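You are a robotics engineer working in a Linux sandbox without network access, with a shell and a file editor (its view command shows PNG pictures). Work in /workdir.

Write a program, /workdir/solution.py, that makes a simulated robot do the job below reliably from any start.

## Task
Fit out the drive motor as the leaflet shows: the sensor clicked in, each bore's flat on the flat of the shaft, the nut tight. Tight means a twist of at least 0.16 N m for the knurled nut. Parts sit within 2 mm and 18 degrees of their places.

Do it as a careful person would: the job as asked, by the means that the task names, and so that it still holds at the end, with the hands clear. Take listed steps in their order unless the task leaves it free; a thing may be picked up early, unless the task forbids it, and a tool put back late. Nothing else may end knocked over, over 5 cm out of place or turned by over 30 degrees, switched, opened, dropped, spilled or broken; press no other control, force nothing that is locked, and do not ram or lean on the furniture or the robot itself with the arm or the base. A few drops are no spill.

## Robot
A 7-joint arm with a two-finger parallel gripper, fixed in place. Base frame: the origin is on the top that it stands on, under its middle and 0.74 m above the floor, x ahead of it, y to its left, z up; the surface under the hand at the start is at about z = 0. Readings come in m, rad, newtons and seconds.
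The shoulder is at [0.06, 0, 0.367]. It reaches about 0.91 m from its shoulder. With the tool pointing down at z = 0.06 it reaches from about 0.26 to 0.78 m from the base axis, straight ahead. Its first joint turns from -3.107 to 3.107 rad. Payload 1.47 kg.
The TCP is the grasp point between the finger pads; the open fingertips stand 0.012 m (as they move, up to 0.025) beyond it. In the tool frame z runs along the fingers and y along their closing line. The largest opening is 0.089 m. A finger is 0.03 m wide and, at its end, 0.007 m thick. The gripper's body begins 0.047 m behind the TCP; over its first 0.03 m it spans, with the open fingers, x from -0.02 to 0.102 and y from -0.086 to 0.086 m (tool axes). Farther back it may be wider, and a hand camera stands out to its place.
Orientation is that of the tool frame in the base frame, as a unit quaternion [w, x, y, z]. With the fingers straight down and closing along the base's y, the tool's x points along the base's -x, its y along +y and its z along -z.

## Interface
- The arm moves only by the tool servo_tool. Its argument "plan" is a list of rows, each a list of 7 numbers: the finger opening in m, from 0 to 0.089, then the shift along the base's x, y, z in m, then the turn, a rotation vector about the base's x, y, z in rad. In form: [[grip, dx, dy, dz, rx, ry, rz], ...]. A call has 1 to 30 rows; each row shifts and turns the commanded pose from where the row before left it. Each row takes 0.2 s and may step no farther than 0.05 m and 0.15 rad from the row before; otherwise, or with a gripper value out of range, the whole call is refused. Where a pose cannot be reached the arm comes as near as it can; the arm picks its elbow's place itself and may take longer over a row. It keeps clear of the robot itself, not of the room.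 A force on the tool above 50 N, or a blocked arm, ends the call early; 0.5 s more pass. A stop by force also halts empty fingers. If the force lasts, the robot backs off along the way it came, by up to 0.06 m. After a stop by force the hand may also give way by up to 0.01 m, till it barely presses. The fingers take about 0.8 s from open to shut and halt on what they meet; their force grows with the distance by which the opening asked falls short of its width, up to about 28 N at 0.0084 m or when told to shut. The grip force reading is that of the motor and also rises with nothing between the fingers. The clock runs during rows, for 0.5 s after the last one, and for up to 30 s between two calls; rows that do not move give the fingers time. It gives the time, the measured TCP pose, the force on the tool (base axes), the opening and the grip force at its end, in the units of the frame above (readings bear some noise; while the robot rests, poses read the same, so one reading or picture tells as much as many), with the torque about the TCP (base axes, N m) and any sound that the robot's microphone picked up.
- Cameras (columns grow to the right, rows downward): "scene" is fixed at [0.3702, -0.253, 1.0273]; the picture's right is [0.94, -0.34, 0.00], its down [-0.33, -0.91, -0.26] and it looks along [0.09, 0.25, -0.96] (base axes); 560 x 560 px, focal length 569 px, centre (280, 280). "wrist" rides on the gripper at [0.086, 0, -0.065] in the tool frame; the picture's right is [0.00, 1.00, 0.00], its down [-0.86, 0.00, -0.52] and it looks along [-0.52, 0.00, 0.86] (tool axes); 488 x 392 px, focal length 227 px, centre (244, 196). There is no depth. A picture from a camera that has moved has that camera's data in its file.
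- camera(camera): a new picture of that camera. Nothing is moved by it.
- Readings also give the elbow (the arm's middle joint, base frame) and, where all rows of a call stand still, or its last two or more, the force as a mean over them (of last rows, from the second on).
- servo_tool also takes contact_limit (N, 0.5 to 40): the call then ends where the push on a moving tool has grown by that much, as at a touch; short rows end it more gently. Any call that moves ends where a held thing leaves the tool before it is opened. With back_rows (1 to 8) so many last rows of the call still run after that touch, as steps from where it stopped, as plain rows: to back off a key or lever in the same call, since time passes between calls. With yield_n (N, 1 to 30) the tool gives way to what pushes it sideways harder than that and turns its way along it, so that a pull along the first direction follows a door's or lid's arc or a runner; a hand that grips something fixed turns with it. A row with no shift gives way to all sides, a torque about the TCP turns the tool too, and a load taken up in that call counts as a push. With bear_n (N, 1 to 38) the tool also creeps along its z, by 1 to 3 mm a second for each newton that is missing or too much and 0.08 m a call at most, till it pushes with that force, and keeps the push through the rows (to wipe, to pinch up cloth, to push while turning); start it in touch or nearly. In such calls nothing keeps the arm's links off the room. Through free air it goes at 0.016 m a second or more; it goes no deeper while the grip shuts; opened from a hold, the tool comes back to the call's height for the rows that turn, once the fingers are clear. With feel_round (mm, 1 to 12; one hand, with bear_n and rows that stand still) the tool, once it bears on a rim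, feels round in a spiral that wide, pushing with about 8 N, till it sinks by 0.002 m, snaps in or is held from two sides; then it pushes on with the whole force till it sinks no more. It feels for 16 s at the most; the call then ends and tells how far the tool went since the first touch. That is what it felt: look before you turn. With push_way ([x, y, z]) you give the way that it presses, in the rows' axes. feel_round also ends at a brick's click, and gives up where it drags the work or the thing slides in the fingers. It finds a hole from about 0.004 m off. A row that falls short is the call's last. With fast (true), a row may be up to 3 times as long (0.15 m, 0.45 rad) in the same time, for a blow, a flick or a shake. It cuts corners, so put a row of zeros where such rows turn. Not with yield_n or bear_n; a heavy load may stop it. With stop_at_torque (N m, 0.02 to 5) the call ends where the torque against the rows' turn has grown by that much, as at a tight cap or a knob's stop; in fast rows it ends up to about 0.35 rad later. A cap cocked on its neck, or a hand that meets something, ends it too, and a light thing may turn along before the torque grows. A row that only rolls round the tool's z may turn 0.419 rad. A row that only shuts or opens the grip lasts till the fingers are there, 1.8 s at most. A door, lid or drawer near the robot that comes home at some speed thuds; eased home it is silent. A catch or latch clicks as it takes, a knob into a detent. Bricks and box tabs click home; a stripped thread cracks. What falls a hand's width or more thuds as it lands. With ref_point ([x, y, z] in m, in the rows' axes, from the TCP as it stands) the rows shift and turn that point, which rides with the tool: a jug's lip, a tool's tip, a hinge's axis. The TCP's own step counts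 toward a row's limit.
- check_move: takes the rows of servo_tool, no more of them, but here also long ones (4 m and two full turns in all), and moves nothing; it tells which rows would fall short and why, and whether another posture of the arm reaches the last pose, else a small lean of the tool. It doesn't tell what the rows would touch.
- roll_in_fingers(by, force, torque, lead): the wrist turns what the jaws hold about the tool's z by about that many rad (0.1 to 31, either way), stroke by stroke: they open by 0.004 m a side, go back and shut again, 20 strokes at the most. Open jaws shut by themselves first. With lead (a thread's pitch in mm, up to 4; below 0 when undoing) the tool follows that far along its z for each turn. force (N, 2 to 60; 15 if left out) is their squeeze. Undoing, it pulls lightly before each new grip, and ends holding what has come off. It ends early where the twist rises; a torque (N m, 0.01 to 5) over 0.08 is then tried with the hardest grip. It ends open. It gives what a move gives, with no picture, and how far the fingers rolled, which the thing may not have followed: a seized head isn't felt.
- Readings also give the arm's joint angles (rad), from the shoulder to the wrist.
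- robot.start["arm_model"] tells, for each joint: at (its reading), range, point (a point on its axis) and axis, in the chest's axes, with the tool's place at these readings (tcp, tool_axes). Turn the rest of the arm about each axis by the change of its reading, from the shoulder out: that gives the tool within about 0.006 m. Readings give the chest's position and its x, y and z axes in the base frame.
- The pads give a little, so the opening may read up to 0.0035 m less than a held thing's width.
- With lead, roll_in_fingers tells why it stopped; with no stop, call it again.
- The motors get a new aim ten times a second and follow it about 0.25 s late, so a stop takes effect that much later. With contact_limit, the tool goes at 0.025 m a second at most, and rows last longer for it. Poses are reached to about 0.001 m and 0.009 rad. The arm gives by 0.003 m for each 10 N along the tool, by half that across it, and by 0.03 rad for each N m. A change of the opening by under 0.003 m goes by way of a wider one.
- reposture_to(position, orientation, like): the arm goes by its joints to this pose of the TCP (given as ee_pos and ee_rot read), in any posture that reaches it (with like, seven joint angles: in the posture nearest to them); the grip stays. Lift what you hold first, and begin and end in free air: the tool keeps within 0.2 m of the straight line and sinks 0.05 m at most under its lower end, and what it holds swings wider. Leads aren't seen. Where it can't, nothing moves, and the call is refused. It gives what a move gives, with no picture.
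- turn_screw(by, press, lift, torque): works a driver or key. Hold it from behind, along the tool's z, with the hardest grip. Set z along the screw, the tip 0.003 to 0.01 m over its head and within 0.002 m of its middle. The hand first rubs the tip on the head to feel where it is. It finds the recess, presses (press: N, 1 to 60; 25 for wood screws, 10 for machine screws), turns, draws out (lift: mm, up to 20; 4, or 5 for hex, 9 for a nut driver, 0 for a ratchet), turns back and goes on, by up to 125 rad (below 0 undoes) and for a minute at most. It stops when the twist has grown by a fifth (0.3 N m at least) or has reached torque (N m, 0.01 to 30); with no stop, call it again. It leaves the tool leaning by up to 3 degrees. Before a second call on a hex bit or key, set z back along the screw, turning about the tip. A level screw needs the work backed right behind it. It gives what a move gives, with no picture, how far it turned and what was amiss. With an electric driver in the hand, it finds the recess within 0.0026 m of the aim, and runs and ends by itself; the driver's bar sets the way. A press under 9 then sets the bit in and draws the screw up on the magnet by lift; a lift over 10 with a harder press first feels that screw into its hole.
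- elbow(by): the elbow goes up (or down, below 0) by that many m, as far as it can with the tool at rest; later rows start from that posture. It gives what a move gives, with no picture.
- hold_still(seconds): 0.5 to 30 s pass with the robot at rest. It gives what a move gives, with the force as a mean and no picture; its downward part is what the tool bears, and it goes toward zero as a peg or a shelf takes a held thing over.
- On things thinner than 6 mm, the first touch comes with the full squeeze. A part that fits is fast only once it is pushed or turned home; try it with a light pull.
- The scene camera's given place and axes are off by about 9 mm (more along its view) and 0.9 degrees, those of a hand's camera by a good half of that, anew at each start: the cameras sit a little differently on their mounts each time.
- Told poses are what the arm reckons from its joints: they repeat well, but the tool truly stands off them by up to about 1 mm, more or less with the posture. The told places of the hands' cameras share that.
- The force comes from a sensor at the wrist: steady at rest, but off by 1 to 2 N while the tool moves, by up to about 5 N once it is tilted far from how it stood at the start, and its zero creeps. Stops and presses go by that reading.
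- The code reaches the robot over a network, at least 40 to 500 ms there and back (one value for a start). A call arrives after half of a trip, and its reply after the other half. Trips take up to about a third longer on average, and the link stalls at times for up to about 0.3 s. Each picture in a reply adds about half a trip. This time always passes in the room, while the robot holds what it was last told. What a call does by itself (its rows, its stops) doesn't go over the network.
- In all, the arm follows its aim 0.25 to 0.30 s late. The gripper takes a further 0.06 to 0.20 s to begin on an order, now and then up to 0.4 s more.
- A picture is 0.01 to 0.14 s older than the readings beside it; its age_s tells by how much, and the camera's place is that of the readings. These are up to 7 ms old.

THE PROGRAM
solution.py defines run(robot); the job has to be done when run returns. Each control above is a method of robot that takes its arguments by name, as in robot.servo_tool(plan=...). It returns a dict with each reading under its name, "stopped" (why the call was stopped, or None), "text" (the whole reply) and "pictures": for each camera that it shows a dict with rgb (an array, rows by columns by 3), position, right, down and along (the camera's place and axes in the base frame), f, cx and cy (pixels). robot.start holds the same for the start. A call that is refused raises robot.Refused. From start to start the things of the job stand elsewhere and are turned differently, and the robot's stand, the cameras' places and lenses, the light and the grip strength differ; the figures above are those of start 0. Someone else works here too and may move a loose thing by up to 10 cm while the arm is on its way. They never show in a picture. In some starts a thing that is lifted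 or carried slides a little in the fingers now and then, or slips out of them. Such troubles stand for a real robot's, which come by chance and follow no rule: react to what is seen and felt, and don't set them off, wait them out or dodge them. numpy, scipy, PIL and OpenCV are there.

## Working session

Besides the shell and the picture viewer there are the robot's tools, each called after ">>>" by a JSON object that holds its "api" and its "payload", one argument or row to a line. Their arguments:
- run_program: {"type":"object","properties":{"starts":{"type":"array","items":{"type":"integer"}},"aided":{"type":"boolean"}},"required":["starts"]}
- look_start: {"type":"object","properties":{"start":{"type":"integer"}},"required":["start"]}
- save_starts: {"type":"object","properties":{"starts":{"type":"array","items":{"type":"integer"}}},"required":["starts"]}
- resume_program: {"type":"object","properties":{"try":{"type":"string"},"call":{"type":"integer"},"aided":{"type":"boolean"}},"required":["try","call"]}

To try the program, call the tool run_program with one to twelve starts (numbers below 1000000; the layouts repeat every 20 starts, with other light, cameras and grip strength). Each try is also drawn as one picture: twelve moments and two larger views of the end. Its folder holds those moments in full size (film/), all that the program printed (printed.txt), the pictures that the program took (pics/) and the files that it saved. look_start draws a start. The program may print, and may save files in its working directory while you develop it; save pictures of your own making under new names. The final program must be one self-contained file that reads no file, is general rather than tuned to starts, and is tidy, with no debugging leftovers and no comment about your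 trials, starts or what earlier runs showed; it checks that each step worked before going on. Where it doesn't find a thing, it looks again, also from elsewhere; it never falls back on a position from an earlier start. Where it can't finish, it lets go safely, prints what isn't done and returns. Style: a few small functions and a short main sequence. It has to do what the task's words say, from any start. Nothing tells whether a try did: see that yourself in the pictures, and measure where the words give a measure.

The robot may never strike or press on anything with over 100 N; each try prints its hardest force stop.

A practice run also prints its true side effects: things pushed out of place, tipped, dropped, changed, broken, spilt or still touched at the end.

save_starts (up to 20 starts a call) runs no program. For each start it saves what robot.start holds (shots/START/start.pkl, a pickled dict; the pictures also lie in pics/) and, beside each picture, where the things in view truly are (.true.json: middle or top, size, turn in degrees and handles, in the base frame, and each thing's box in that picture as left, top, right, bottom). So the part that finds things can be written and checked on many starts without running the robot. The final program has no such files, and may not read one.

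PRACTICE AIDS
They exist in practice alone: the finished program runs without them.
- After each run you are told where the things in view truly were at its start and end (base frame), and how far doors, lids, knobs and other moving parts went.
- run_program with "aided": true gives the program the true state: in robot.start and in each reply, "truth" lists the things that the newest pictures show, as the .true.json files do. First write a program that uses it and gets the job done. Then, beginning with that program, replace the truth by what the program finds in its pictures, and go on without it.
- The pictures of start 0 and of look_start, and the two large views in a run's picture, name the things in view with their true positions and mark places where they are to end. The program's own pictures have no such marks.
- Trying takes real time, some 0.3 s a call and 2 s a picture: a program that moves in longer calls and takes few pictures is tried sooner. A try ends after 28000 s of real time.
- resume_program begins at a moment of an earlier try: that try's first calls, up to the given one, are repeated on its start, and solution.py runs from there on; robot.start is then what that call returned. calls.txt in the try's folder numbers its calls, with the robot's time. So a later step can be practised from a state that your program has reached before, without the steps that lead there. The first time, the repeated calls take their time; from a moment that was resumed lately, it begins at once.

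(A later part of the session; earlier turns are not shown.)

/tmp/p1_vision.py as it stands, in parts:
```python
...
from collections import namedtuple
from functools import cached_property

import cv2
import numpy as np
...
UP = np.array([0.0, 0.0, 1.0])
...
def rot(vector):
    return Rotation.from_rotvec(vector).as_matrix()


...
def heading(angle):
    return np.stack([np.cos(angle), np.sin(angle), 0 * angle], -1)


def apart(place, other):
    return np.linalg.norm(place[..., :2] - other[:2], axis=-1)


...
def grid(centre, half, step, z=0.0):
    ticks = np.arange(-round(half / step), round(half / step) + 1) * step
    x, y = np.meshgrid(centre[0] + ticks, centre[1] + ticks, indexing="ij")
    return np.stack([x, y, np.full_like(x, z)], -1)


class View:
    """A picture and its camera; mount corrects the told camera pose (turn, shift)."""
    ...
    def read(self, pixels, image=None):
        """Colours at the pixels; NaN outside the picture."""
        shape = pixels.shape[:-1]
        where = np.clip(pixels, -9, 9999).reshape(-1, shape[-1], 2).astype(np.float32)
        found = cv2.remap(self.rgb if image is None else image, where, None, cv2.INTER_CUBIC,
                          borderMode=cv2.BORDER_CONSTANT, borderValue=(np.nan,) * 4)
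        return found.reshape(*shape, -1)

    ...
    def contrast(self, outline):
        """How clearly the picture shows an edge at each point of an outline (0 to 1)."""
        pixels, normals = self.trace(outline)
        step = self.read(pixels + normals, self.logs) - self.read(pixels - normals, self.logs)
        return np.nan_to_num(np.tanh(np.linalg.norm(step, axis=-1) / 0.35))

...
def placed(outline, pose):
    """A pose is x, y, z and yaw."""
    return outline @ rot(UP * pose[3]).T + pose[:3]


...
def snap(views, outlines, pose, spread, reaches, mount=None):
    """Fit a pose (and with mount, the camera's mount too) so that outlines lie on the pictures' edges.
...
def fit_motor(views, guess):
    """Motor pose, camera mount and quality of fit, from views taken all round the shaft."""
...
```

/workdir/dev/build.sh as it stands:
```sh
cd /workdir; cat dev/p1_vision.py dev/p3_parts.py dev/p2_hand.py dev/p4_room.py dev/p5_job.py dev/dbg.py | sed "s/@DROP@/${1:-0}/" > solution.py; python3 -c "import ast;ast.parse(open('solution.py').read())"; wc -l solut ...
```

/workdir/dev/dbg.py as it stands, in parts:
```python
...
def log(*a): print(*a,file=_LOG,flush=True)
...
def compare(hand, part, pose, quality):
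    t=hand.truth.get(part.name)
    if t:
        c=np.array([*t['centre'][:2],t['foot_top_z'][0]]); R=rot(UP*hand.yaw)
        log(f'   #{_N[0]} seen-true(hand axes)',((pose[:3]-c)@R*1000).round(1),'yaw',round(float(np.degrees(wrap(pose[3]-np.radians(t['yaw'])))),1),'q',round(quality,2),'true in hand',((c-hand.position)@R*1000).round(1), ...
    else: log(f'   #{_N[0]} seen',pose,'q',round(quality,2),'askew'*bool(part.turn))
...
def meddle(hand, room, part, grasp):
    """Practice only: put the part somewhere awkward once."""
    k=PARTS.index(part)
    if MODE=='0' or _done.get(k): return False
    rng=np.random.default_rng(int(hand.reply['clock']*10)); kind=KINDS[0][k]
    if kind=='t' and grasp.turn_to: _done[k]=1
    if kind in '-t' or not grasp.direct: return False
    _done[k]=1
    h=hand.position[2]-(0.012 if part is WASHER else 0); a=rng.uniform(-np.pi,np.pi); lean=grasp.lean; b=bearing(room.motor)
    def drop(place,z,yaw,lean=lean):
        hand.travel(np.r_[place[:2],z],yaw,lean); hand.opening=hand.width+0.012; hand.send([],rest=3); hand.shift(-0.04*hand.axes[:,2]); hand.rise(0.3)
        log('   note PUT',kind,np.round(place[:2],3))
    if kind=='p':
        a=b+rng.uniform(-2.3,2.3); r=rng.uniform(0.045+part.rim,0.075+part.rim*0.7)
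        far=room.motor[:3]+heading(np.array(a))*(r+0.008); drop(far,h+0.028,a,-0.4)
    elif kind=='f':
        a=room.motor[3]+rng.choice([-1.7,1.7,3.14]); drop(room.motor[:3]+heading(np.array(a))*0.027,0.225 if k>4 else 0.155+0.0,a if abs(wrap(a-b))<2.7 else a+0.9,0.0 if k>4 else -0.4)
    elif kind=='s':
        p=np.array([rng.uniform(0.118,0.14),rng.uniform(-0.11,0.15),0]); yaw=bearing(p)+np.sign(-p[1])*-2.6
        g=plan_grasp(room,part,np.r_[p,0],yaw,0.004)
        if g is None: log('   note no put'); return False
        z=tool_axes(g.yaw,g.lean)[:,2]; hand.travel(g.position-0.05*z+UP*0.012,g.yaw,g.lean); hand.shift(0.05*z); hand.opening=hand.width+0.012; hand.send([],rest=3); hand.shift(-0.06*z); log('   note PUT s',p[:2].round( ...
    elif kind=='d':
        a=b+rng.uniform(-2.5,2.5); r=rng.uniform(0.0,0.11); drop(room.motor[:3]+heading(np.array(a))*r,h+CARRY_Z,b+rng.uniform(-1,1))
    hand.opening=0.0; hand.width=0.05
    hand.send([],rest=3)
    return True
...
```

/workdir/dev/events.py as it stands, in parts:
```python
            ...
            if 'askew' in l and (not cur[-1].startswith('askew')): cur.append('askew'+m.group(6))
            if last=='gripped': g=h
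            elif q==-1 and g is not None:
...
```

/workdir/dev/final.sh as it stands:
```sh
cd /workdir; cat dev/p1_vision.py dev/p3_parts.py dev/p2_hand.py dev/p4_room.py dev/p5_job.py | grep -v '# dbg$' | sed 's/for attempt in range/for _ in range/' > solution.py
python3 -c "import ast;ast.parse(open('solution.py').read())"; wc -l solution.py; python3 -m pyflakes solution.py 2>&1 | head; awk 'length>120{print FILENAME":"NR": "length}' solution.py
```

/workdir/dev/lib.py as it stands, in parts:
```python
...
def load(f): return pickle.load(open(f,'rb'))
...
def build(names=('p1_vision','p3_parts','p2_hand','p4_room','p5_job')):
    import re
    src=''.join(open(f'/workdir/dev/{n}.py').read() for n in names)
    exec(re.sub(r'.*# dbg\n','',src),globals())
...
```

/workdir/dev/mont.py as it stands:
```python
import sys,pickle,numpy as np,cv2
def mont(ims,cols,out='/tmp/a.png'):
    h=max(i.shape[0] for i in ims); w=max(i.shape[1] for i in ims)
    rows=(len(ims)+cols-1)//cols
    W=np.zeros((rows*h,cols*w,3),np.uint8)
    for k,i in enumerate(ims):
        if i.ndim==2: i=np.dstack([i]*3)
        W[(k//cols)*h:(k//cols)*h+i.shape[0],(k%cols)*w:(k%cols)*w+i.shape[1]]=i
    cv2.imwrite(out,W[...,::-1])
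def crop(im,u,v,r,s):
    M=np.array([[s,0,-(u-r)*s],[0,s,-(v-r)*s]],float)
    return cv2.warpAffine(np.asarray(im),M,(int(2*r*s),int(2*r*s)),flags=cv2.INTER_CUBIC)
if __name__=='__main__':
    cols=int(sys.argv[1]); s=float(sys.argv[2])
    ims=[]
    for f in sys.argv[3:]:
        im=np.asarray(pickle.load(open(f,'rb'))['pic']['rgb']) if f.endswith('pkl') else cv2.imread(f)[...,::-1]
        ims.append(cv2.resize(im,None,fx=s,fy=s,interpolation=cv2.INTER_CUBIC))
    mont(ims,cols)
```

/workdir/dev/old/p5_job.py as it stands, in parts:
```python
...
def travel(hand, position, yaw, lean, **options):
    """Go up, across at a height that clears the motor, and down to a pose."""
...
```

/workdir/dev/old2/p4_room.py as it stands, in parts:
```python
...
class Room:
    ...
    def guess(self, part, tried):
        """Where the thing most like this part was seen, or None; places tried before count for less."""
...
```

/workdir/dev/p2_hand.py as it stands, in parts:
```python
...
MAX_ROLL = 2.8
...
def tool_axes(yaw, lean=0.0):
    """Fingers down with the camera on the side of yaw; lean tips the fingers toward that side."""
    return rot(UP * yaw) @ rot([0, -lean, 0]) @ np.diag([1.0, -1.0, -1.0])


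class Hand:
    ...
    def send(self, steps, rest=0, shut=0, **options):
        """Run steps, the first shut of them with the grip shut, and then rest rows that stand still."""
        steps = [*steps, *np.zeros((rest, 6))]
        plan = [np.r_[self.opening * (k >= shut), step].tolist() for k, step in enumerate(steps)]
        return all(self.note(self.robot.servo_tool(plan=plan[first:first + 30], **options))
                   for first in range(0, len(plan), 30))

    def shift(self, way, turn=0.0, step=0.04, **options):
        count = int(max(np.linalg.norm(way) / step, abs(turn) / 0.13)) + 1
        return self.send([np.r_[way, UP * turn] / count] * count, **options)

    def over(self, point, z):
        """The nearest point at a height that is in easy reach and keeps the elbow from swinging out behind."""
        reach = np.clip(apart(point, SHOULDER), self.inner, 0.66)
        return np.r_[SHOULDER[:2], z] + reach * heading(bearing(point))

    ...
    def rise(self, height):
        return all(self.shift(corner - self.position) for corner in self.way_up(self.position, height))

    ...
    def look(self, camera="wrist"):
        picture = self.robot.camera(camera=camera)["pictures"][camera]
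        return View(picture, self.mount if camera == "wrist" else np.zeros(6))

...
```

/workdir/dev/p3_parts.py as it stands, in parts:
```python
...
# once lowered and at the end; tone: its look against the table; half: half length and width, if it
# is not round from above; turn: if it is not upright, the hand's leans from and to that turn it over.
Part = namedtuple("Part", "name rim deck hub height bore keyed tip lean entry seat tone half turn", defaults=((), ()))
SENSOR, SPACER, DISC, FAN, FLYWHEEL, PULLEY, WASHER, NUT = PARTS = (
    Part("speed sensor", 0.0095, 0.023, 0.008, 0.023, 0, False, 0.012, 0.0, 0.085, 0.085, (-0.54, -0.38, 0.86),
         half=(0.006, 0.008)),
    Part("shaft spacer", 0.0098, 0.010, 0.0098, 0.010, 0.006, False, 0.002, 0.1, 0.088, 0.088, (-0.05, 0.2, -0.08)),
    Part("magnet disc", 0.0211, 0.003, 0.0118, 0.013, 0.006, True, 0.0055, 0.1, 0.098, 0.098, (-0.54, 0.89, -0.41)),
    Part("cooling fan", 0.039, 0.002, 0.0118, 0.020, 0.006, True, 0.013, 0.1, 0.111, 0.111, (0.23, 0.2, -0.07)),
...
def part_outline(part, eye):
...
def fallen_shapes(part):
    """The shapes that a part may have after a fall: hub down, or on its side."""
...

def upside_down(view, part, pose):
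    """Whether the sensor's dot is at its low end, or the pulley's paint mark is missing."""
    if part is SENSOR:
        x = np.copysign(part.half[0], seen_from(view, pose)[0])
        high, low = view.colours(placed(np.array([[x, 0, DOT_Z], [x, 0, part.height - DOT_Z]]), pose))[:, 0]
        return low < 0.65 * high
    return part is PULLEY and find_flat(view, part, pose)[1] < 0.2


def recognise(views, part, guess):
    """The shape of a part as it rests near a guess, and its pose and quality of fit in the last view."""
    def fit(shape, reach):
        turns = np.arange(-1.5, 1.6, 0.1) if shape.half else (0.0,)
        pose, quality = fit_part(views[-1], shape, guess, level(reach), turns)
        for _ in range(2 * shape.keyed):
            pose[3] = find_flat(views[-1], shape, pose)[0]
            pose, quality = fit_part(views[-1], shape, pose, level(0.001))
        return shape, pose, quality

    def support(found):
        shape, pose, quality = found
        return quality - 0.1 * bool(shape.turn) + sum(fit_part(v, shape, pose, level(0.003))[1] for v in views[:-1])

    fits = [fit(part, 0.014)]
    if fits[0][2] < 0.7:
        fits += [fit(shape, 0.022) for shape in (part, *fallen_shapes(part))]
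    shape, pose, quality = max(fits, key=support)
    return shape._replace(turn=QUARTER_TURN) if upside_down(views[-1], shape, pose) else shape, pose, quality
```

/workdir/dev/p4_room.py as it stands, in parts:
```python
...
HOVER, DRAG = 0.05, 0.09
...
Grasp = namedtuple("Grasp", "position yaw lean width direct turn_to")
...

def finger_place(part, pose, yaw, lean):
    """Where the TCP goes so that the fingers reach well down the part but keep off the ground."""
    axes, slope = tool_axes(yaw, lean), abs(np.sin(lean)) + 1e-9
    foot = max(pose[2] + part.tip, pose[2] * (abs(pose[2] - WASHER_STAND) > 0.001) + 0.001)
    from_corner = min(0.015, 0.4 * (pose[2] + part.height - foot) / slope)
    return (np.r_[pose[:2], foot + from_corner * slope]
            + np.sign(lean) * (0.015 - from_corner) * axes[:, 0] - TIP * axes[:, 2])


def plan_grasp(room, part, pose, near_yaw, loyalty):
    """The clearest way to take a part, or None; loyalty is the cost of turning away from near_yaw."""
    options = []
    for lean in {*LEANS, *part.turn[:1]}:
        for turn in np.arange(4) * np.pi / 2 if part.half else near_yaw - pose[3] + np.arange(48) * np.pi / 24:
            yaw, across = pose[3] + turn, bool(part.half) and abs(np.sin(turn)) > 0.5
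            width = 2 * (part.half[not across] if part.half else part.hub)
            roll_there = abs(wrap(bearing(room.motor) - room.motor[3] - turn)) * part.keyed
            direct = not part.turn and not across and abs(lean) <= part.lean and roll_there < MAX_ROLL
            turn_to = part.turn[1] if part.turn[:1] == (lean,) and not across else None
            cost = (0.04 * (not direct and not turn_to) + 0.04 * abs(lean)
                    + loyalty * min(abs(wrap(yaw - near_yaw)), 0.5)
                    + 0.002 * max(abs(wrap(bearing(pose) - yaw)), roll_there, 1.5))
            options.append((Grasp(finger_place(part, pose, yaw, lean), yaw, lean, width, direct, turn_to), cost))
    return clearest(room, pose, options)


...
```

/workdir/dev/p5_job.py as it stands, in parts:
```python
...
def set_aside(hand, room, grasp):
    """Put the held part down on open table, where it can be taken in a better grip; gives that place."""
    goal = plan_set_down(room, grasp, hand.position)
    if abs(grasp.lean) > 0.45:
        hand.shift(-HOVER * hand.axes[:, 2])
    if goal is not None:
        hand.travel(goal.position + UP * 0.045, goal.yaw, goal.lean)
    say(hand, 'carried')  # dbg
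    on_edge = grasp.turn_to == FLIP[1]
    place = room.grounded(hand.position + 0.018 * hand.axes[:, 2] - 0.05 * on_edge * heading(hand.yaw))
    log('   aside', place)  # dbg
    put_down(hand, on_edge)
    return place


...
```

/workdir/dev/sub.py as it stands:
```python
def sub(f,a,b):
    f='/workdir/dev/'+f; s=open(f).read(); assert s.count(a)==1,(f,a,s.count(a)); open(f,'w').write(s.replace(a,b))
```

View /tmp/a.png

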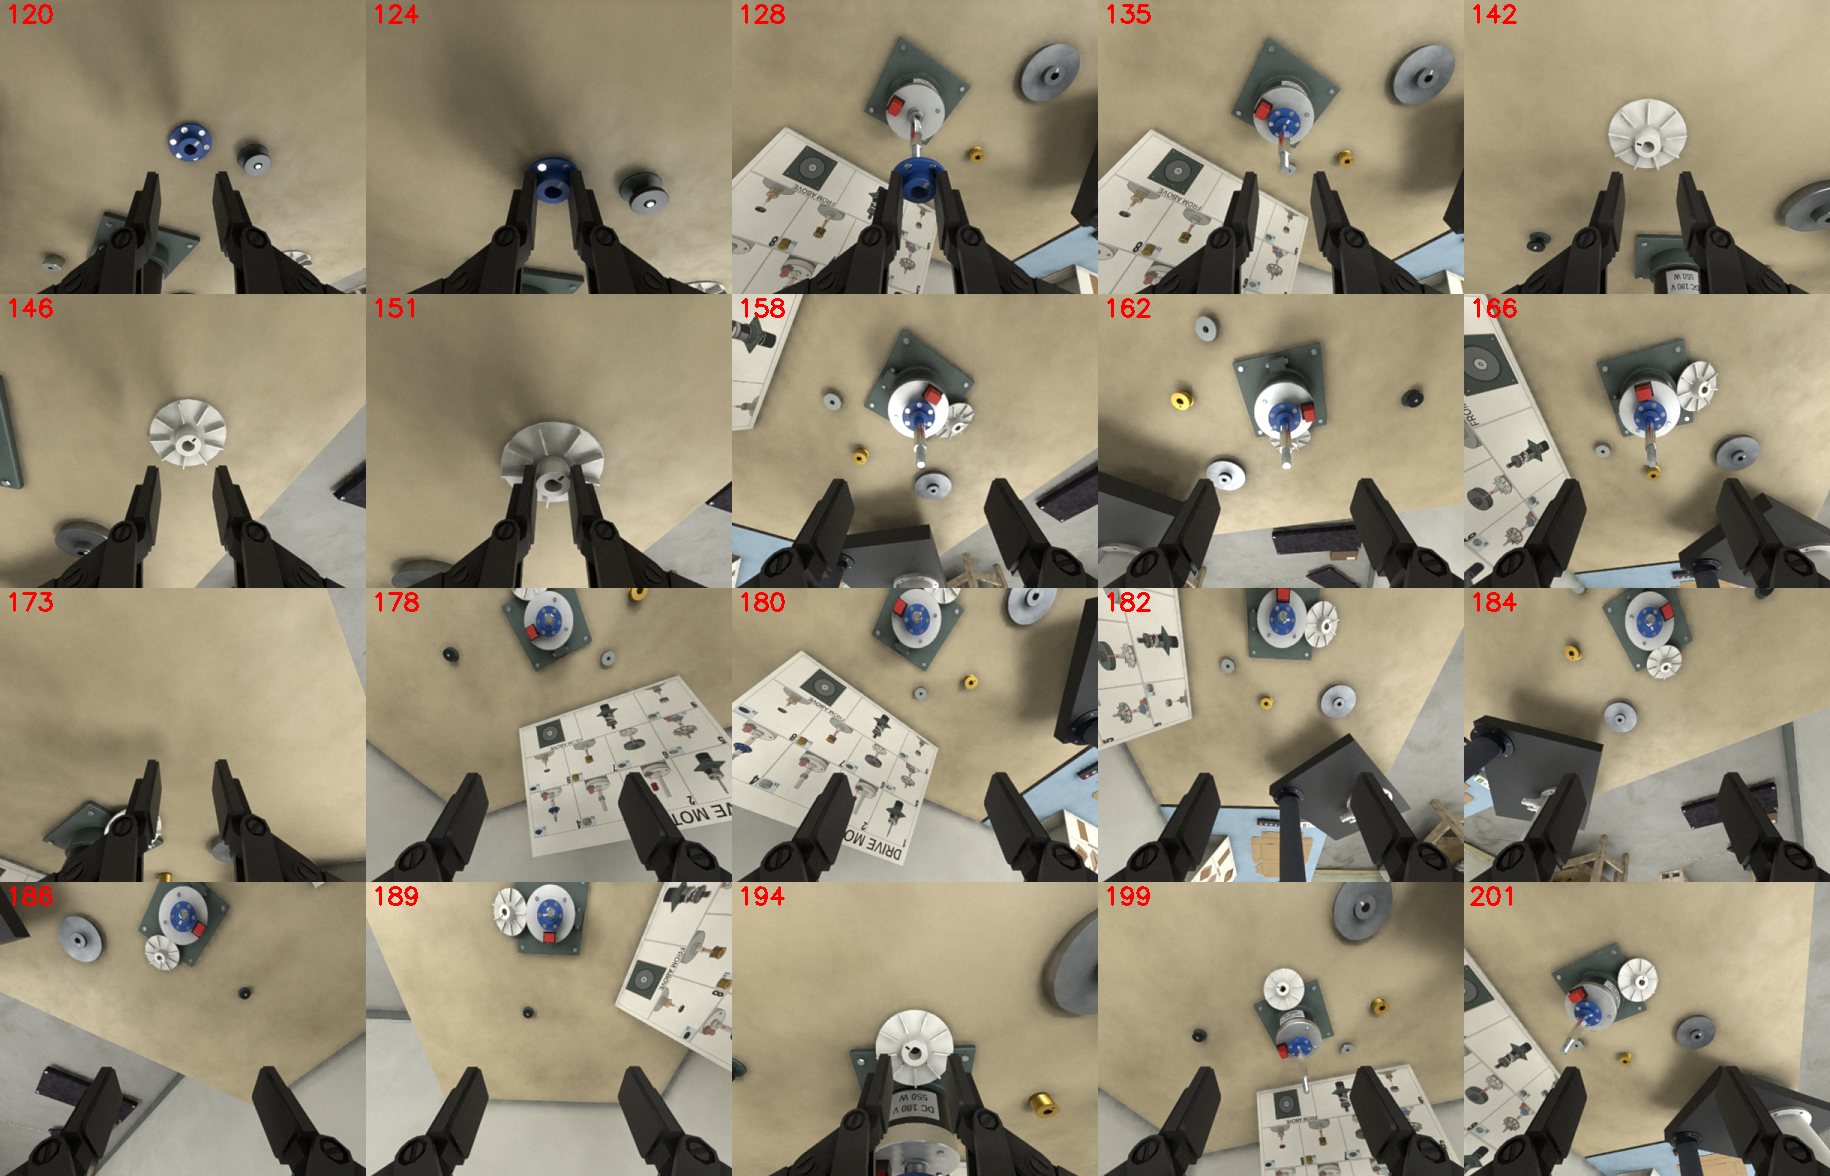

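```bash
cd /workdir; cp solution.py dev/final_v1.py; cat > solution.py <<'E'
import numpy as np
def run(robot):
    r=robot.camera(camera='wrist')
    print([t for t in r['truth'] if 'fan' in t['name'] or 'disc' in t['name']])
E
python3 - <<'E'
import sys,glob,cv2
sys.path.insert(0,'/workdir/dev')
from mont import mont,crop
ims=[]
for n,(u,v) in ((194,(244,220)),(201,(230,140)),(203,None or (244,196)),(211,(244,196)),(228,(244,196)),(259,(244,196)),(275,(244,196)),(279,(244,196))):
    im=cv2.imread(f'runs/043_start211/pics/{n}_wrist.png')[...,::-1]
    im=crop(im,u,v,110 if n<202 else 170,2 if n<202 else 220/170).copy(); cv2.putText(im,str(n),(5,22),0,0.8,(255,0,0),2); ims.append(im)
mont(ims,4)
E
sed -n 164,168p runs/043_start211/calls.txt
```

```text
164 288.7 s servo_tool
165 290.7 s reposture_to
166 292.4 s servo_tool
167 292.5 s camera
168 296.5 s servo_tool
```

>>> {"api": "resume_program", "payload": {
  "try": "043_start211",
  "call": 164,
  "aided": true
}}

```text
start 211: the program ran to its end; ended at 289 s after 1 calls; force stops 0; side effects: none; picture: runs/044_start211/film.png
truly, at the start (base frame, m): shaft spacer middle [0.321, 0.445, 0.005], turned -150.0 degrees; magnet disc middle [0.305, 0.653, 0.007], turned 120.0 degrees; cooling fan middle [0.384, 0.372, 0.01], turned 117.0 degrees; iron flywheel middle [0.16, 0.272, 0.012], turned 75.0 degrees; thrust washer middle [0.361, 0.615, 0.014], turned 45.0 degrees; speed sensor middle [0.255, 0.445, 0.012], turned 81.0 degrees; motor leaflet middle [-0.05, 0.703, 0.133], turned 38.0 degrees
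truly, at the end (base frame, m): magnet disc middle [0.17, 0.495, 0.105], turned 46.0 degrees; cooling fan middle [0.226, 0.434, 0.025], turned 91.0 degrees; iron flywheel middle [0.16, 0.272, 0.012], turned 75.0 degrees; belt pulley middle [0.025, 0.395, 0.01], turned 19.0 degrees; thrust washer middle [0.361, 0.615, 0.014], turned 45.0 degrees; speed sensor middle [0.192, 0.517, 0.097], turned 45.0 degrees; knurled nut middle [0.023, 0.516, 0.007], turned -178.0 degrees
[{'name': 'magnet disc', 'centre': [0.17, 0.495, 0.105], 'size': [0.042, 0.042, 0.013], 'yaw': 46.0, 'tilt': 0, 'foot_top_z': [0.098, 0.111]}, {'name': 'cooling fan', 'centre': [0.226, 0.434, 0.025], 'size': [0.077, 0.078, 0.02], 'yaw': 91.0, 'tilt': 24, 'foot_top_z': [-0.006, 0.056]}]
```

View /tmp/a.png

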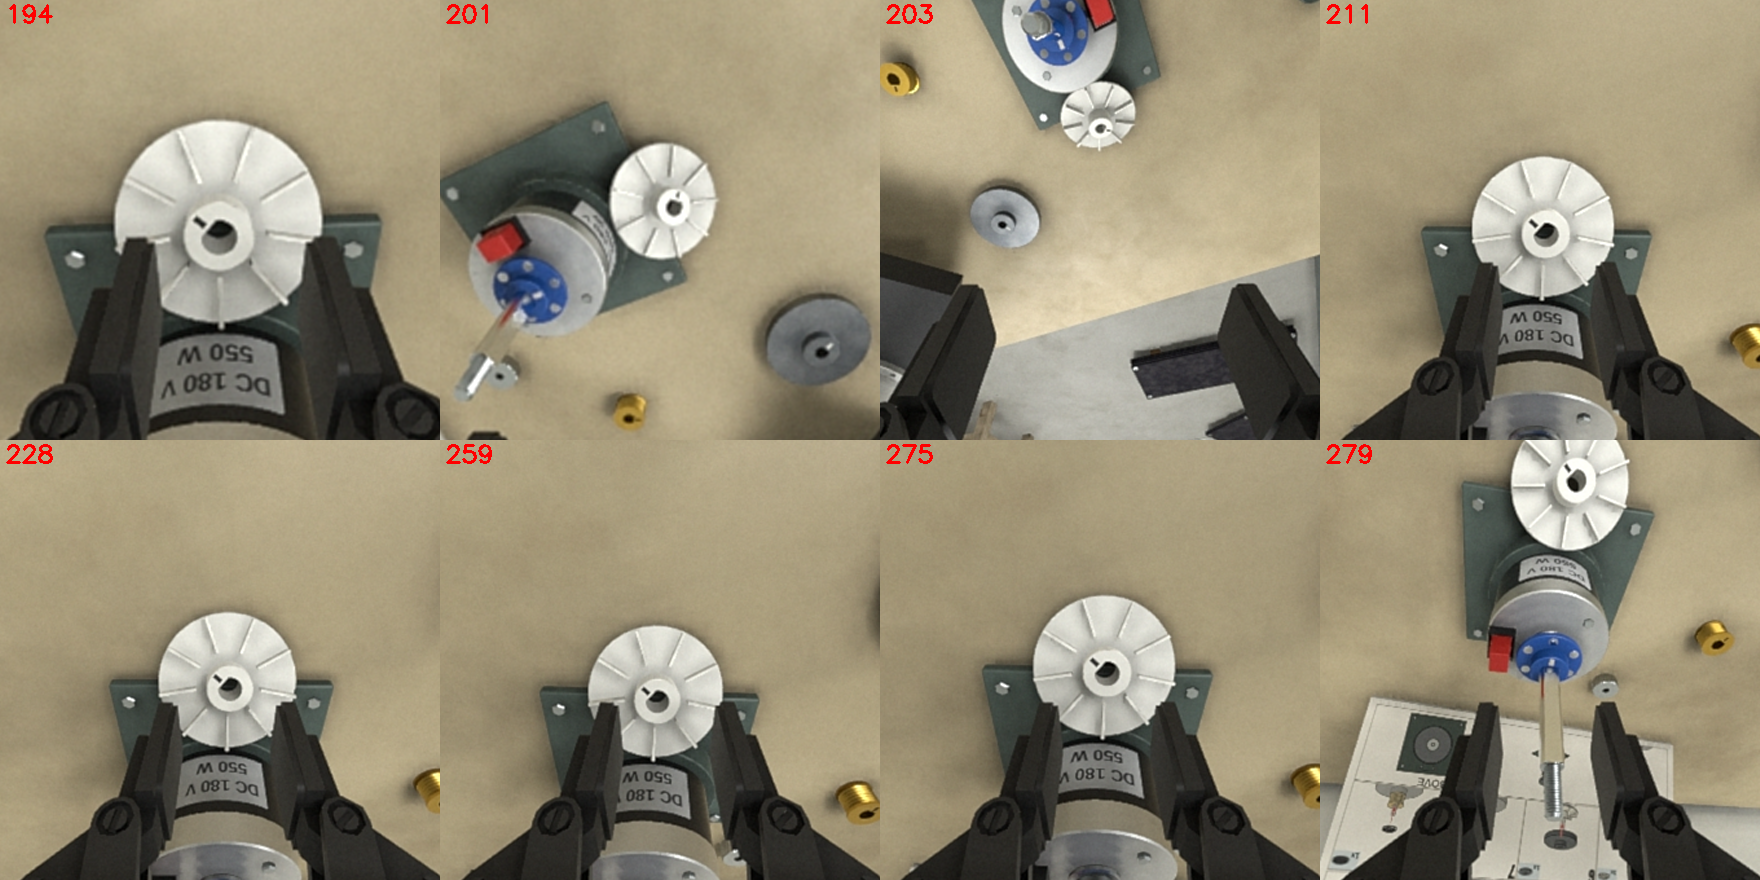

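```bash
cd /workdir; cp dev/final_v1.py solution.py; cat > /tmp/t1.py <<'E'
import sys,json; sys.path.insert(0,'/workdir/dev')
import lib; lib.build()
from lib import *
def pic(run,n):
    f=f'/workdir/runs/{run}/pics/{n:03d}_wrist'; d=json.load(open(f+'.json')); d['rgb']=cv2.imread(f+'.png')[...,::-1].copy(); return d
run='043_start211'
motor,mount,q=fit_motor([View(pic(run,n)) for n in (8,10,13,15)],np.array([0.17,0.495,0])); print(motor,mount,q)
def placed(outline, pose):
    turn = rot(UP * pose[3]) @ rot([0, pose[4:].sum(), 0])
    return outline @ turn.T + pose[:3]
lib.placed=placed
def fit_leaning(view, part, guess):
    outline, shifts = part_outline(part._replace(keyed=False), view.eye) - UP * part.height, grid(guess, 0.022, 0.001).reshape(-1,3)
    fits=[]
    for tilt in (0.25, 0.55):
        for yaw in np.arange(0, 6.2, np.pi/4):
            pose=np.array([0,0,guess[2]+part.height+part.rim*np.sin(tilt),yaw,tilt])
            pose[:3]+=shifts[view.contrast(placed(outline[:64],pose)+shifts[:,None,None]).mean(1).argmax()]
            fits.append(snap([view],[outline],pose,np.array([0.005,0.005,0.005,0.5,0.15]),(7,4,2,1.5)))
    return sorted(fits,key=lambda f:-f[1])
ims=[]
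for n in (194,211,228,259,275):
  for g in ([0.232,0.428,0,0],[0.22,0.44,0.008,0]):
    v=View(pic(run,n),mount); g=np.array(g)
    s,p,q=recognise([v],FAN,g); t=time.time()
    F=fit_leaning(v,FAN,g); print(n,p,round(q,2),s.turn,'|',F[0][0],[round(f[1],2) for f in F[:5]],round(time.time()-t,1))
E
python3 /tmp/t1.py
```

```text
[ 0.1677  0.495  -0.      0.7891] [-0.0077  0.0022  0.0004 -0.0033 -0.0012 -0.0015] 0.8258706467661692
194 [ 0.221   0.4354 -0.      1.9897] 0.29 () | [0.227  0.4308 0.0346 5.4384 0.4222] [np.float64(0.85), np.float64(0.85), np.float64(0.85), np.float64(0.84), np.float64(0.69)] 0.9
194 [0.2218 0.4365 0.008  0.6807] 0.36 () | [0.2269 0.4308 0.0347 5.4342 0.422 ] [np.float64(0.85), np.float64(0.84), np.float64(0.66), np.float64(0.58), np.float64(0.56)] 1.0
211 [ 0.2224  0.4357 -0.      1.7628] 0.3 () | [0.227  0.4304 0.0348 5.4408 0.4259] [np.float64(0.88), np.float64(0.88), np.float64(0.77), np.float64(0.72), np.float64(0.7)] 0.9
211 [0.2211 0.4359 0.008  0.7156] 0.31 () | [ 0.227   0.4305  0.0348 -0.8421  0.4252] [np.float64(0.89), np.float64(0.89), np.float64(0.88), np.float64(0.55), np.float64(0.51)] 0.9
228 [ 0.2204  0.4354 -0.      1.8675] 0.29 () | [0.2272 0.4308 0.0346 5.4339 0.425 ] [np.float64(0.86), np.float64(0.86), np.float64(0.85), np.float64(0.85), np.float64(0.77)] 0.8
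228 [0.2216 0.4361 0.008  0.7156] 0.33 () | [0.2272 0.4307 0.0348 5.4346 0.4255] [np.float64(0.85), np.float64(0.85), np.float64(0.84), np.float64(0.84), np.float64(0.66)] 0.9
259 [ 0.2211  0.4355 -0.      1.8151] 0.29 () | [ 0.2271  0.4305  0.0349 -0.8487  0.4252] [np.float64(0.86), np.float64(0.86), np.float64(0.86), np.float64(0.85), np.float64(0.79)] 0.9
259 [0.2215 0.4359 0.008  0.6981] 0.39 () | [ 0.2271  0.4305  0.0349 -0.8501  0.4251] [np.float64(0.86), np.float64(0.86), np.float64(0.86), np.float64(0.71), np.float64(0.49)] 0.9
275 [ 0.2222  0.4358 -0.      1.7279] 0.36 () | [0.2269 0.4305 0.0348 5.4283 0.4237] [np.float64(0.86), np.float64(0.86), np.float64(0.86), np.float64(0.74), np.float64(0.65)] 0.8
275 [0.2222 0.4345 0.008  0.    ] 0.45 (-0.55, 1.1) | [0.2269 0.4305 0.0348 5.4291 0.4241] [np.float64(0.86), np.float64(0.86), np.float64(0.78), np.float64(0.6), np.float64(0.5)] 0.9
```

```bash
cd /workdir; mkdir -p dev/old5; cp dev/p?_*.py dev/dbg.py dev/old5/; python3 - <<'E'
import sys; sys.path.insert(0,'/workdir/dev')
from sub import sub
sub('p1_vision.py','''    """A pose is x, y, z and yaw."""
    return outline @ rot(UP * pose[3]).T + pose[:3]
''','''    """A pose is x, y, z and yaw; a fifth number is a tilt toward the yaw."""
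    return outline @ (rot(UP * pose[3]) @ rot([0, sum(pose[4:]), 0])).T + pose[:3]
''')
sub('p3_parts.py','''# is not round from above; turn: if it is not upright, the hand's leans from and to that turn it over.
Part = namedtuple("Part", "name rim deck hub height bore keyed tip lean entry seat tone half turn", defaults=((), ()))
''','''# is not round from above; turn: if it has fallen over, the hand's leans from and to that turn it;
# tilt: how far it is tipped, if it leans on something.
Part = namedtuple("Part", "name rim deck hub height bore keyed tip lean entry seat tone half turn tilt",
                  defaults=((), (), 0.0))
''')
sub('p3_parts.py','''def upside_down(''','''def fit_leaning(view, part, guess):
    """The shape, pose and quality of fit of a wide part that is propped up on something near a guess."""
    outline = part_outline(part._replace(keyed=False), view.eye) - UP * part.height
    tops, fits = grid(guess, 0.022, 0.001, guess[2] + part.height).reshape(-1, 3), []
    for tilt, yaw in product((0.25, 0.55), np.arange(8) * np.pi / 4):
        pose = np.array([0, 0, part.rim * np.sin(tilt), yaw, tilt])
        pose[:3] += tops[view.contrast(placed(outline[:64], pose) + tops[:, None, None]).mean(1).argmax()]
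        fits.append(snap([view], [outline], pose, np.array([0.005, 0.005, 0.005, 0.5, 0.15]), (7, 4, 2, 1.5)))
    (x, y, top, yaw, tilt), quality = max(fits, key=lambda fit: fit[1])
    shape = part._replace(height=top - guess[2], tip=top - guess[2] - part.height + part.tip, turn=(), tilt=tilt)
    return shape, np.array([x, y, guess[2], yaw]), quality


def upside_down(''')
sub('p1_vision.py','from functools import cached_property\n','from functools import cached_property\nfrom itertools import product\n')
E
cat > /tmp/t2.py <<'E'
import sys,json,os; sys.path.insert(0,'/workdir/dev')
import lib; lib.build()
from lib import *
from multiprocessing import Pool
cv2.setNumThreads(1)
def job(f):
    d=load(f); P={p.name:p for p in (DISC,FAN,FLYWHEEL)}.get(d.get('part'))
    if P is None or 'yaw' not in d: return None
    t=d['truth'].get(P.name); hp=np.array(d['read']['ee_pos'])+0.075*tool_axes(d['yaw'],d['lean'])[:,2]
    there=bool(t) and apart(hp,np.array(t['centre']))<0.03
    z=0.0 if not there else max(0,t['foot_top_z'][0]) if t['tilt'] in(0,180) else 0.0
    g=np.r_[hp[:2],z,d['yaw']]; v=View(d['pic'],d['mount'])
    s,p,q=recognise([v],P,g)
    out=[]
    if q<0.7:
        for sh in (P,*fallen_shapes(P)):
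            s2,p2,q2=fit_leaning(v,sh,g); out.append((float(q2),float(s2.tilt),float(s2.height),float(apart(p2,np.array(t['centre']))) if t else 9))
    return f,P.name,there,t['tilt'] if there else -1,float(q),bool(s.turn),out
fs=sorted(glob.glob('/workdir/runs/0[234]*/d_*_locate.pkl')); print(len(fs),os.cpu_count())
with Pool(os.cpu_count()) as p: R=[r for r in p.map(job,fs,8) if r]
pickle.dump(R,open('/tmp/lean.pkl','wb')); print(len(R))
E
time OMP_NUM_THREADS=1 timeout 570 python3 /tmp/t2.py
```

```text
1107 2
500
real	3m27.019s
user	6m41.097s
sys	0m5.588s
```

```bash
cd /workdir; python3 - <<'E'
import pickle,numpy as np
R=pickle.load(open('/tmp/lean.pkl','rb'))
print(len(R),'with leaning fits',sum(bool(r[6]) for r in R))
for f,name,there,tilt,q,turn,out in R:
    if not out: continue
    k=int(np.argmax([o[0] for o in out])); q2,t2,h2,e2=out[k]
    if (q2>q+0.1 and q2>0.45 and abs(t2)>0.08) or tilt not in(-1,0,1,179,180):
        print(f[14:].replace('_wrist_locate.pkl',''),name[-4:],'true',tilt,'q',round(q,2),'T'*turn,'| inv'*k or '| up','q',round(q2,2),'tilt',round(np.degrees(t2)),'h',round(h2,3),'err',round(e2,3))
E
```

```text
500 with leaning fits 157
021_start46/d_063 disc true 20 q 0.56  | up q 0.73 tilt 21 h 0.019 err 0.003
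022_start48/d_047 disc true 14 q 0.26  | up q 0.76 tilt 16 h 0.02 err 0.006
022_start48/d_058 disc true 14 q 0.52  | up q 0.79 tilt 15 h 0.017 err 0.003
022_start48/d_059 disc true 14 q 0.31  | up q 0.79 tilt 17 h 0.02 err 0.005
022_start48/d_060 disc true 14 q 0.52  | up q 0.82 tilt 12 h 0.016 err 0.004
022_start48/d_061 disc true 14 q 0.32  | up q 0.77 tilt 16 h 0.02 err 0.007
022_start48/d_062 disc true 14 q 0.52  | up q 0.79 tilt 12 h 0.016 err 0.003
022_start48/d_063 disc true 14 q 0.29  | up q 0.78 tilt 16 h 0.019 err 0.005
022_start49/d_107 disc true 13 q 0.61  | up q 0.81 tilt 11 h 0.016 err 0.002
022_start49/d_108 disc true 13 q 0.38  | up q 0.92 tilt 13 h 0.018 err 0.002
022_start49/d_109 disc true 13 q 0.33  | up q 0.88 tilt 12 h 0.019 err 0.003
022_start49/d_119 disc true 12 q 0.35  | up q 0.81 tilt -13 h 0.016 err 0.001
022_start49/d_126 disc true 12 q 0.39  | up q 0.8 tilt 14 h 0.017 err 0.002
024_start77/d_042  fan true 7 q 0.34  | up q 0.9 tilt 7 h 0.025 err 0.003
024_start77/d_043  fan true 7 q 0.49  | up q 0.92 tilt 8 h 0.025 err 0.003
025_start81/d_040  fan true 0 q 0.69  | inv q 0.89 tilt 22 h 0.04 err 0.013
025_start84/d_027 disc true -1 q 0.05  | inv q 0.53 tilt 74 h 0.03 err 0.28
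030_start83/d_058 disc true -1 q 0.06  | up q 0.46 tilt 82 h 0.025 err 0.27
031_start65/d_050 disc true 180 q 0.59 T | inv q 1.0 tilt 23 h 0.019 err 0.025
031_start65/d_060 disc true 180 q 0.66 T | inv q 1.0 tilt 25 h 0.018 err 0.018
031_start65/d_070 disc true 180 q 0.56 T | up q 0.91 tilt 24 h -0.006 err 0.084
033_start86/d_038 disc true -1 q 0.14  | inv q 0.45 tilt 60 h 0.023 err 0.014
033_start86/d_078  fan true -1 q 0.22  | inv q 0.45 tilt 15 h 0.026 err 0.093
033_start86/d_086  fan true -1 q 0.21  | inv q 0.55 tilt 26 h 0.03 err 0.161
033_start86/d_105  fan true -1 q 0.33  | inv q 0.47 tilt 5 h 0.029 err 0.15
033_start86/d_106  fan true -1 q 0.24  | inv q 0.5 tilt 27 h 0.03 err 0.161
033_start87/d_021 disc true -1 q 0.22  | up q 0.53 tilt 48 h 0.014 err 0.021
033_start87/d_100  fan true -1 q 0.36  | up q 0.64 tilt 20 h 0.028 err 0.099
033_start87/d_116  fan true -1 q 0.35  | inv q 0.52 tilt 6 h 0.03 err 0.125
033_start87/d_117  fan true -1 q 0.36  | up q 0.76 tilt 22 h 0.019 err 0.074
036_start90/d_046  fan true -1 q 0.12  | up q 0.74 tilt 52 h 0.039 err 0.097
037_start92/d_036  fan true -1 q 0.1  | inv q 0.52 tilt 56 h 0.041 err 0.054
037_start93/d_037  fan true -1 q 0.31  | up q 0.55 tilt 24 h 0.033 err 0.07
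041_start154/d_024 disc true -1 q 0.06  | inv q 0.61 tilt 78 h 0.027 err 0.096
```

```bash
cd /workdir; cat > /tmp/t3.py <<'E'
import sys; sys.path.insert(0,'/workdir/dev')
import lib; lib.build()
from lib import *
ims=[]
for f in ('031_start65/d_050','031_start65/d_060','025_start81/d_040','033_start87/d_117','036_start90/d_046','022_start48/d_047'):
    d=load(f'/workdir/runs/{f}_wrist_locate.pkl'); t=d['truth'][d['part']]; print(f,t['centre'],t['tilt'],t['foot_top_z'],d['read']['ee_pos'],round(d['lean'],2))
    im=np.asarray(d['pic']['rgb']).copy(); cv2.putText(im,f,(5,22),0,0.7,(255,0,0),2); ims.append(im)
mont(ims,3)
E
python3 /tmp/t3.py
```

```text
031_start65/d_050 [0.474, -0.06, 0.007] 180 [0.0, 0.013] [0.4759, -0.0293, 0.0761] -0.55
031_start65/d_060 [0.459, -0.053, 0.007] 180 [0.0, 0.013] [0.4598, -0.023, 0.0765] -0.55
025_start81/d_040 [0.379, -0.229, 0.01] 0 [0.0, 0.02] [0.3661, -0.2566, 0.0841] -0.55
033_start87/d_117 [0.382, 0.283, 0.108] 0 [0.098, 0.118] [0.459, 0.1513, 0.0802] -0.55
036_start90/d_046 [0.185, 0.198, 0.01] 180 [0.0, 0.02] [0.1715, 0.1978, 0.0627] 1.05
022_start48/d_047 [0.452, -0.172, 0.012] 14 [-0.002, 0.025] [0.4353, -0.1902, 0.0802] -0.4
```

View /tmp/a.png

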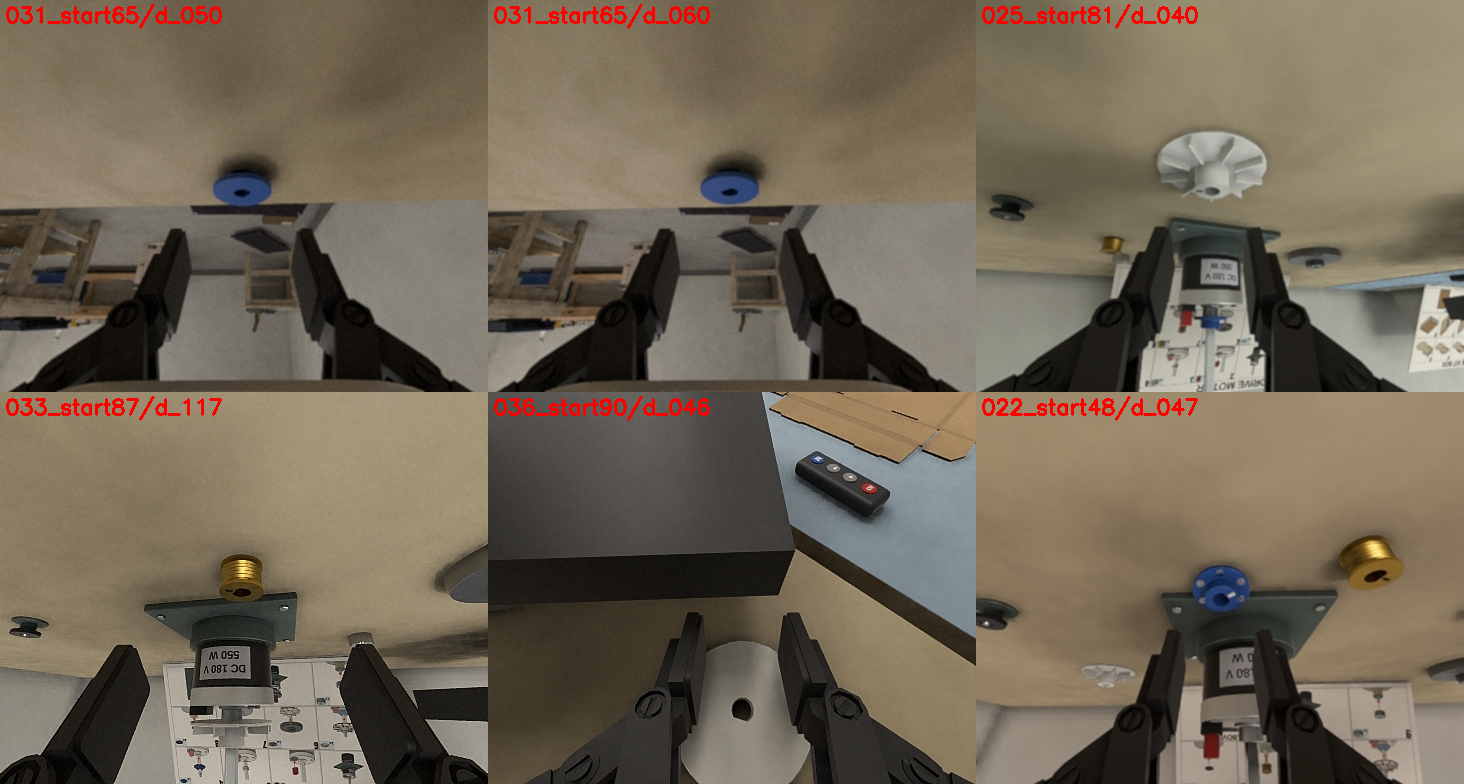

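```bash
cd /workdir; python3 - <<'E'
import sys; sys.path.insert(0,'/workdir/dev')
from sub import sub
sub('p3_parts.py','''        fits.append(snap([view], [outline], pose, np.array([0.005, 0.005, 0.005, 0.5, 0.15]), (7, 4, 2, 1.5)))
''','''        pose, quality = snap([view], [outline], pose, np.array([0.005, 0.005, 0.005, 0.5, 0.15]), (7, 4, 2, 1.5))
        sight = view.eye - pose[:3]
        facing = (placed(UP, pose) - pose[:3]) @ sight > 0.5 * np.linalg.norm(sight)
        fits.append((pose, quality * (facing and 0.1 < abs(pose[4]) < 0.8)))
''')
s=open('/tmp/t2.py').read().replace("fs=sorted(glob.glob('/workdir/runs/0[234]*/d_*_locate.pkl'))","fs=[r[0] for r in pickle.load(open('/tmp/lean.pkl','rb')) if r[6]]").replace("pickle.dump(R,open('/tmp/lean.pkl'","pickle.dump(R,open('/tmp/lean2.pkl'")
open('/tmp/t4.py','w').write(s)
E
OMP_NUM_THREADS=1 timeout 570 python3 /tmp/t4.py; python3 - <<'E'
import pickle,numpy as np
R=pickle.load(open('/tmp/lean2.pkl','rb'))
for f,name,there,tilt,q,turn,out in R:
    k=int(np.argmax([o[0] for o in out])); q2,t2,h2,e2=out[k]
    if (q2>q+0.05 and q2>0.55) or tilt not in(-1,0,1,179,180):
        print(f[14:].replace('_wrist_locate.pkl',''),name[-4:],'true',tilt,'q',round(q,2),'T'*turn,'| inv'*k or '| up','q',round(q2,2),'tilt',round(np.degrees(t2)),'h',round(h2,3),'err',round(e2,3))
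E
```

```text
157 2
157
021_start46/d_063 disc true 20 q 0.56  | up q 0.73 tilt 21 h 0.019 err 0.003
022_start48/d_047 disc true 14 q 0.26  | up q 0.76 tilt 16 h 0.02 err 0.006
022_start48/d_058 disc true 14 q 0.52  | up q 0.79 tilt 15 h 0.017 err 0.003
022_start48/d_059 disc true 14 q 0.31  | up q 0.79 tilt 17 h 0.02 err 0.005
022_start48/d_060 disc true 14 q 0.52  | up q 0.82 tilt 12 h 0.016 err 0.004
022_start48/d_061 disc true 14 q 0.32  | up q 0.77 tilt 16 h 0.02 err 0.007
022_start48/d_062 disc true 14 q 0.52  | up q 0.79 tilt 12 h 0.016 err 0.003
022_start48/d_063 disc true 14 q 0.29  | up q 0.78 tilt 16 h 0.019 err 0.005
022_start49/d_107 disc true 13 q 0.61  | up q 0.81 tilt 11 h 0.016 err 0.002
022_start49/d_108 disc true 13 q 0.38  | up q 0.92 tilt 13 h 0.018 err 0.002
022_start49/d_109 disc true 13 q 0.33  | up q 0.88 tilt 12 h 0.019 err 0.003
022_start49/d_119 disc true 12 q 0.35  | up q 0.81 tilt -13 h 0.016 err 0.001
022_start49/d_126 disc true 12 q 0.39  | up q 0.8 tilt 14 h 0.017 err 0.002
024_start77/d_042  fan true 7 q 0.34  | up q 0.9 tilt 7 h 0.025 err 0.003
024_start77/d_043  fan true 7 q 0.49  | up q 0.92 tilt 8 h 0.025 err 0.003
035_start87/d_018 disc true -1 q 0.41 T | up q 0.56 tilt 8 h 0.021 err 0.007
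037_start93/d_049  fan true -1 q 0.33  | inv q 0.56 tilt 29 h 0.038 err 0.016
041_start134/d_024 disc true 0 q 0.59  | up q 0.65 tilt 6 h 0.022 err 0.005
```

```bash
cd /workdir; python3 - <<'E'
import sys; sys.path.insert(0,'/workdir/dev')
from sub import sub
sub('p3_parts.py','''    shape, pose, quality = max(fits, key=support)
''','''    shape, pose, quality = max(fits, key=support)
    if quality < 0.65 and part in (DISC, FAN, FLYWHEEL):
        for leaning in (fit_leaning(views[-1], rough, guess) for rough in (part, *fallen_shapes(part))):
            if leaning[2] > max(0.7, quality + 0.1):
                return leaning
''')
sub('p4_room.py','''def finger_place(part, pose, yaw, lean):
    """Where the TCP goes so that the fingers reach well down the part but keep off the ground."""
    axes, slope = tool_axes(yaw, lean), abs(np.sin(lean)) + 1e-9
''','''def finger_place(part, pose, axes, slant):
    """Where the TCP goes so that fingers at a slant to the part reach well down it but keep off the ground."""
    slope = abs(np.sin(slant)) + 1e-9
''')
sub('p4_room.py','+ np.sign(lean) * (0.015','+ np.sign(slant) * (0.015')
sub('p4_room.py','''            direct = not part.turn and not across and abs(lean) <= part.lean and roll_there < MAX_ROLL
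''','''            direct = not (part.turn or part.tilt or across) and abs(lean) <= part.lean and roll_there < MAX_ROLL
''')
sub('p4_room.py','''            cost = (0.04 * (not direct and not turn_to) + 0.04 * abs(lean)
''','''            slant = lean + part.tilt * np.cos(turn)
            cost = (0.04 * (not direct and not turn_to) + 0.04 * abs(slant) + 0.1 * abs(part.tilt * np.sin(turn))
''')
sub('p4_room.py','''            options.append((Grasp(finger_place(part, pose, yaw, lean), yaw, lean, width, direct, turn_to), cost))
''','''            position = finger_place(part, pose, tool_axes(yaw, lean), slant)
            options.append((Grasp(position, yaw, lean, width, direct, turn_to), cost))
''')
sub('p5_job.py','''    if abs(grasp.lean) > 0.45:
        hand.shift(-HOVER''','''    if abs(grasp.lean) > 0.35:
        hand.shift(-HOVER''')
sub('dbg.py',"""    elif kind=='d':""","""    elif kind=='l':
        a=b+rng.uniform(-2.3,2.3); t=rng.uniform(0.35,0.6); out=heading(np.array(a)); ln=lean-t; z=tool_axes(a,ln)[:,2]
        foot=room.motor[:3]+out*(0.046+part.rim*np.cos(t))+UP*(part.rim*np.sin(t)+0.014); p=foot-h*z
        hand.travel(p-0.06*z,a,ln); hand.shift(0.06*z,step=0.01,contact_limit=5); hand.shift(-0.012*out,step=0.004,contact_limit=2); hand.shift(-0.02*UP,step=0.004,contact_limit=2)
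        hand.opening=hand.width+0.012; hand.send([],rest=3); hand.shift(-0.05*z); hand.look(); log('   note PUT l',hand.truth.get(part.name,{}).get('tilt')); hand.rise(0.3)
    elif kind=='d':""")
sub('dbg.py',"""'tilt',t['tilt'],'askew'*bool(part.turn))""","""'tilt',t['tilt'],'askew'*bool(part.turn),'LEANS%d'%np.degrees(part.tilt)*bool(part.tilt))""")
sub('events.py',"""            if last=='gripped'""","""            if 'LEANS' in l: cur.append(l.split()[-1]+'/'+m.group(6))
            if last=='gripped'""")
E
rm -f /tmp/mode_count; sh dev/build.sh xxx-xxxx
```

```text
1141 solution.py
```

>>> {"api": "resume_program", "payload": {
  "try": "043_start211",
  "call": 164,
  "aided": true
}}

```text
start 211: the program ran to its end; ended at 458 s after 104 calls; force stops 0; side effects: none; picture: runs/045_start211/film.png
truly, at the start (base frame, m): shaft spacer middle [0.321, 0.445, 0.005], turned -150.0 degrees; magnet disc middle [0.305, 0.653, 0.007], turned 120.0 degrees; cooling fan middle [0.384, 0.372, 0.01], turned 117.0 degrees; iron flywheel middle [0.16, 0.272, 0.012], turned 75.0 degrees; thrust washer middle [0.361, 0.615, 0.014], turned 45.0 degrees; speed sensor middle [0.255, 0.445, 0.012], turned 81.0 degrees; motor leaflet middle [-0.05, 0.703, 0.133], turned 38.0 degrees
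truly, at the end (base frame, m): cooling fan middle [0.169, 0.495, 0.121], turned 44.0 degrees; iron flywheel middle [0.16, 0.272, 0.012], turned 75.0 degrees; belt pulley middle [0.025, 0.395, 0.01], turned 19.0 degrees; thrust washer middle [0.361, 0.615, 0.014], turned 45.0 degrees; knurled nut middle [0.023, 0.516, 0.007], turned -178.0 degrees; motor leaflet middle [-0.05, 0.703, 0.133], turned 38.0 degrees
kinds xxx-xxxx
Not fitted: speed sensor, shaft spacer, magnet disc, iron flywheel, belt pulley, thrust washer, knurled nut
```

```bash
cd /workdir; python3 dev/events.py runs/045_* | sed 's/\[array[^|]*\])\]//g'; sh dev/build.sh x-lllxxx
```

```text
045_start211 fan0 ([0.226, 0.434, 0.025], 24, 19) [] comb NOPLAN LEANS24/24 LEANS24/24 aside | fan1
1141 solution.py
```

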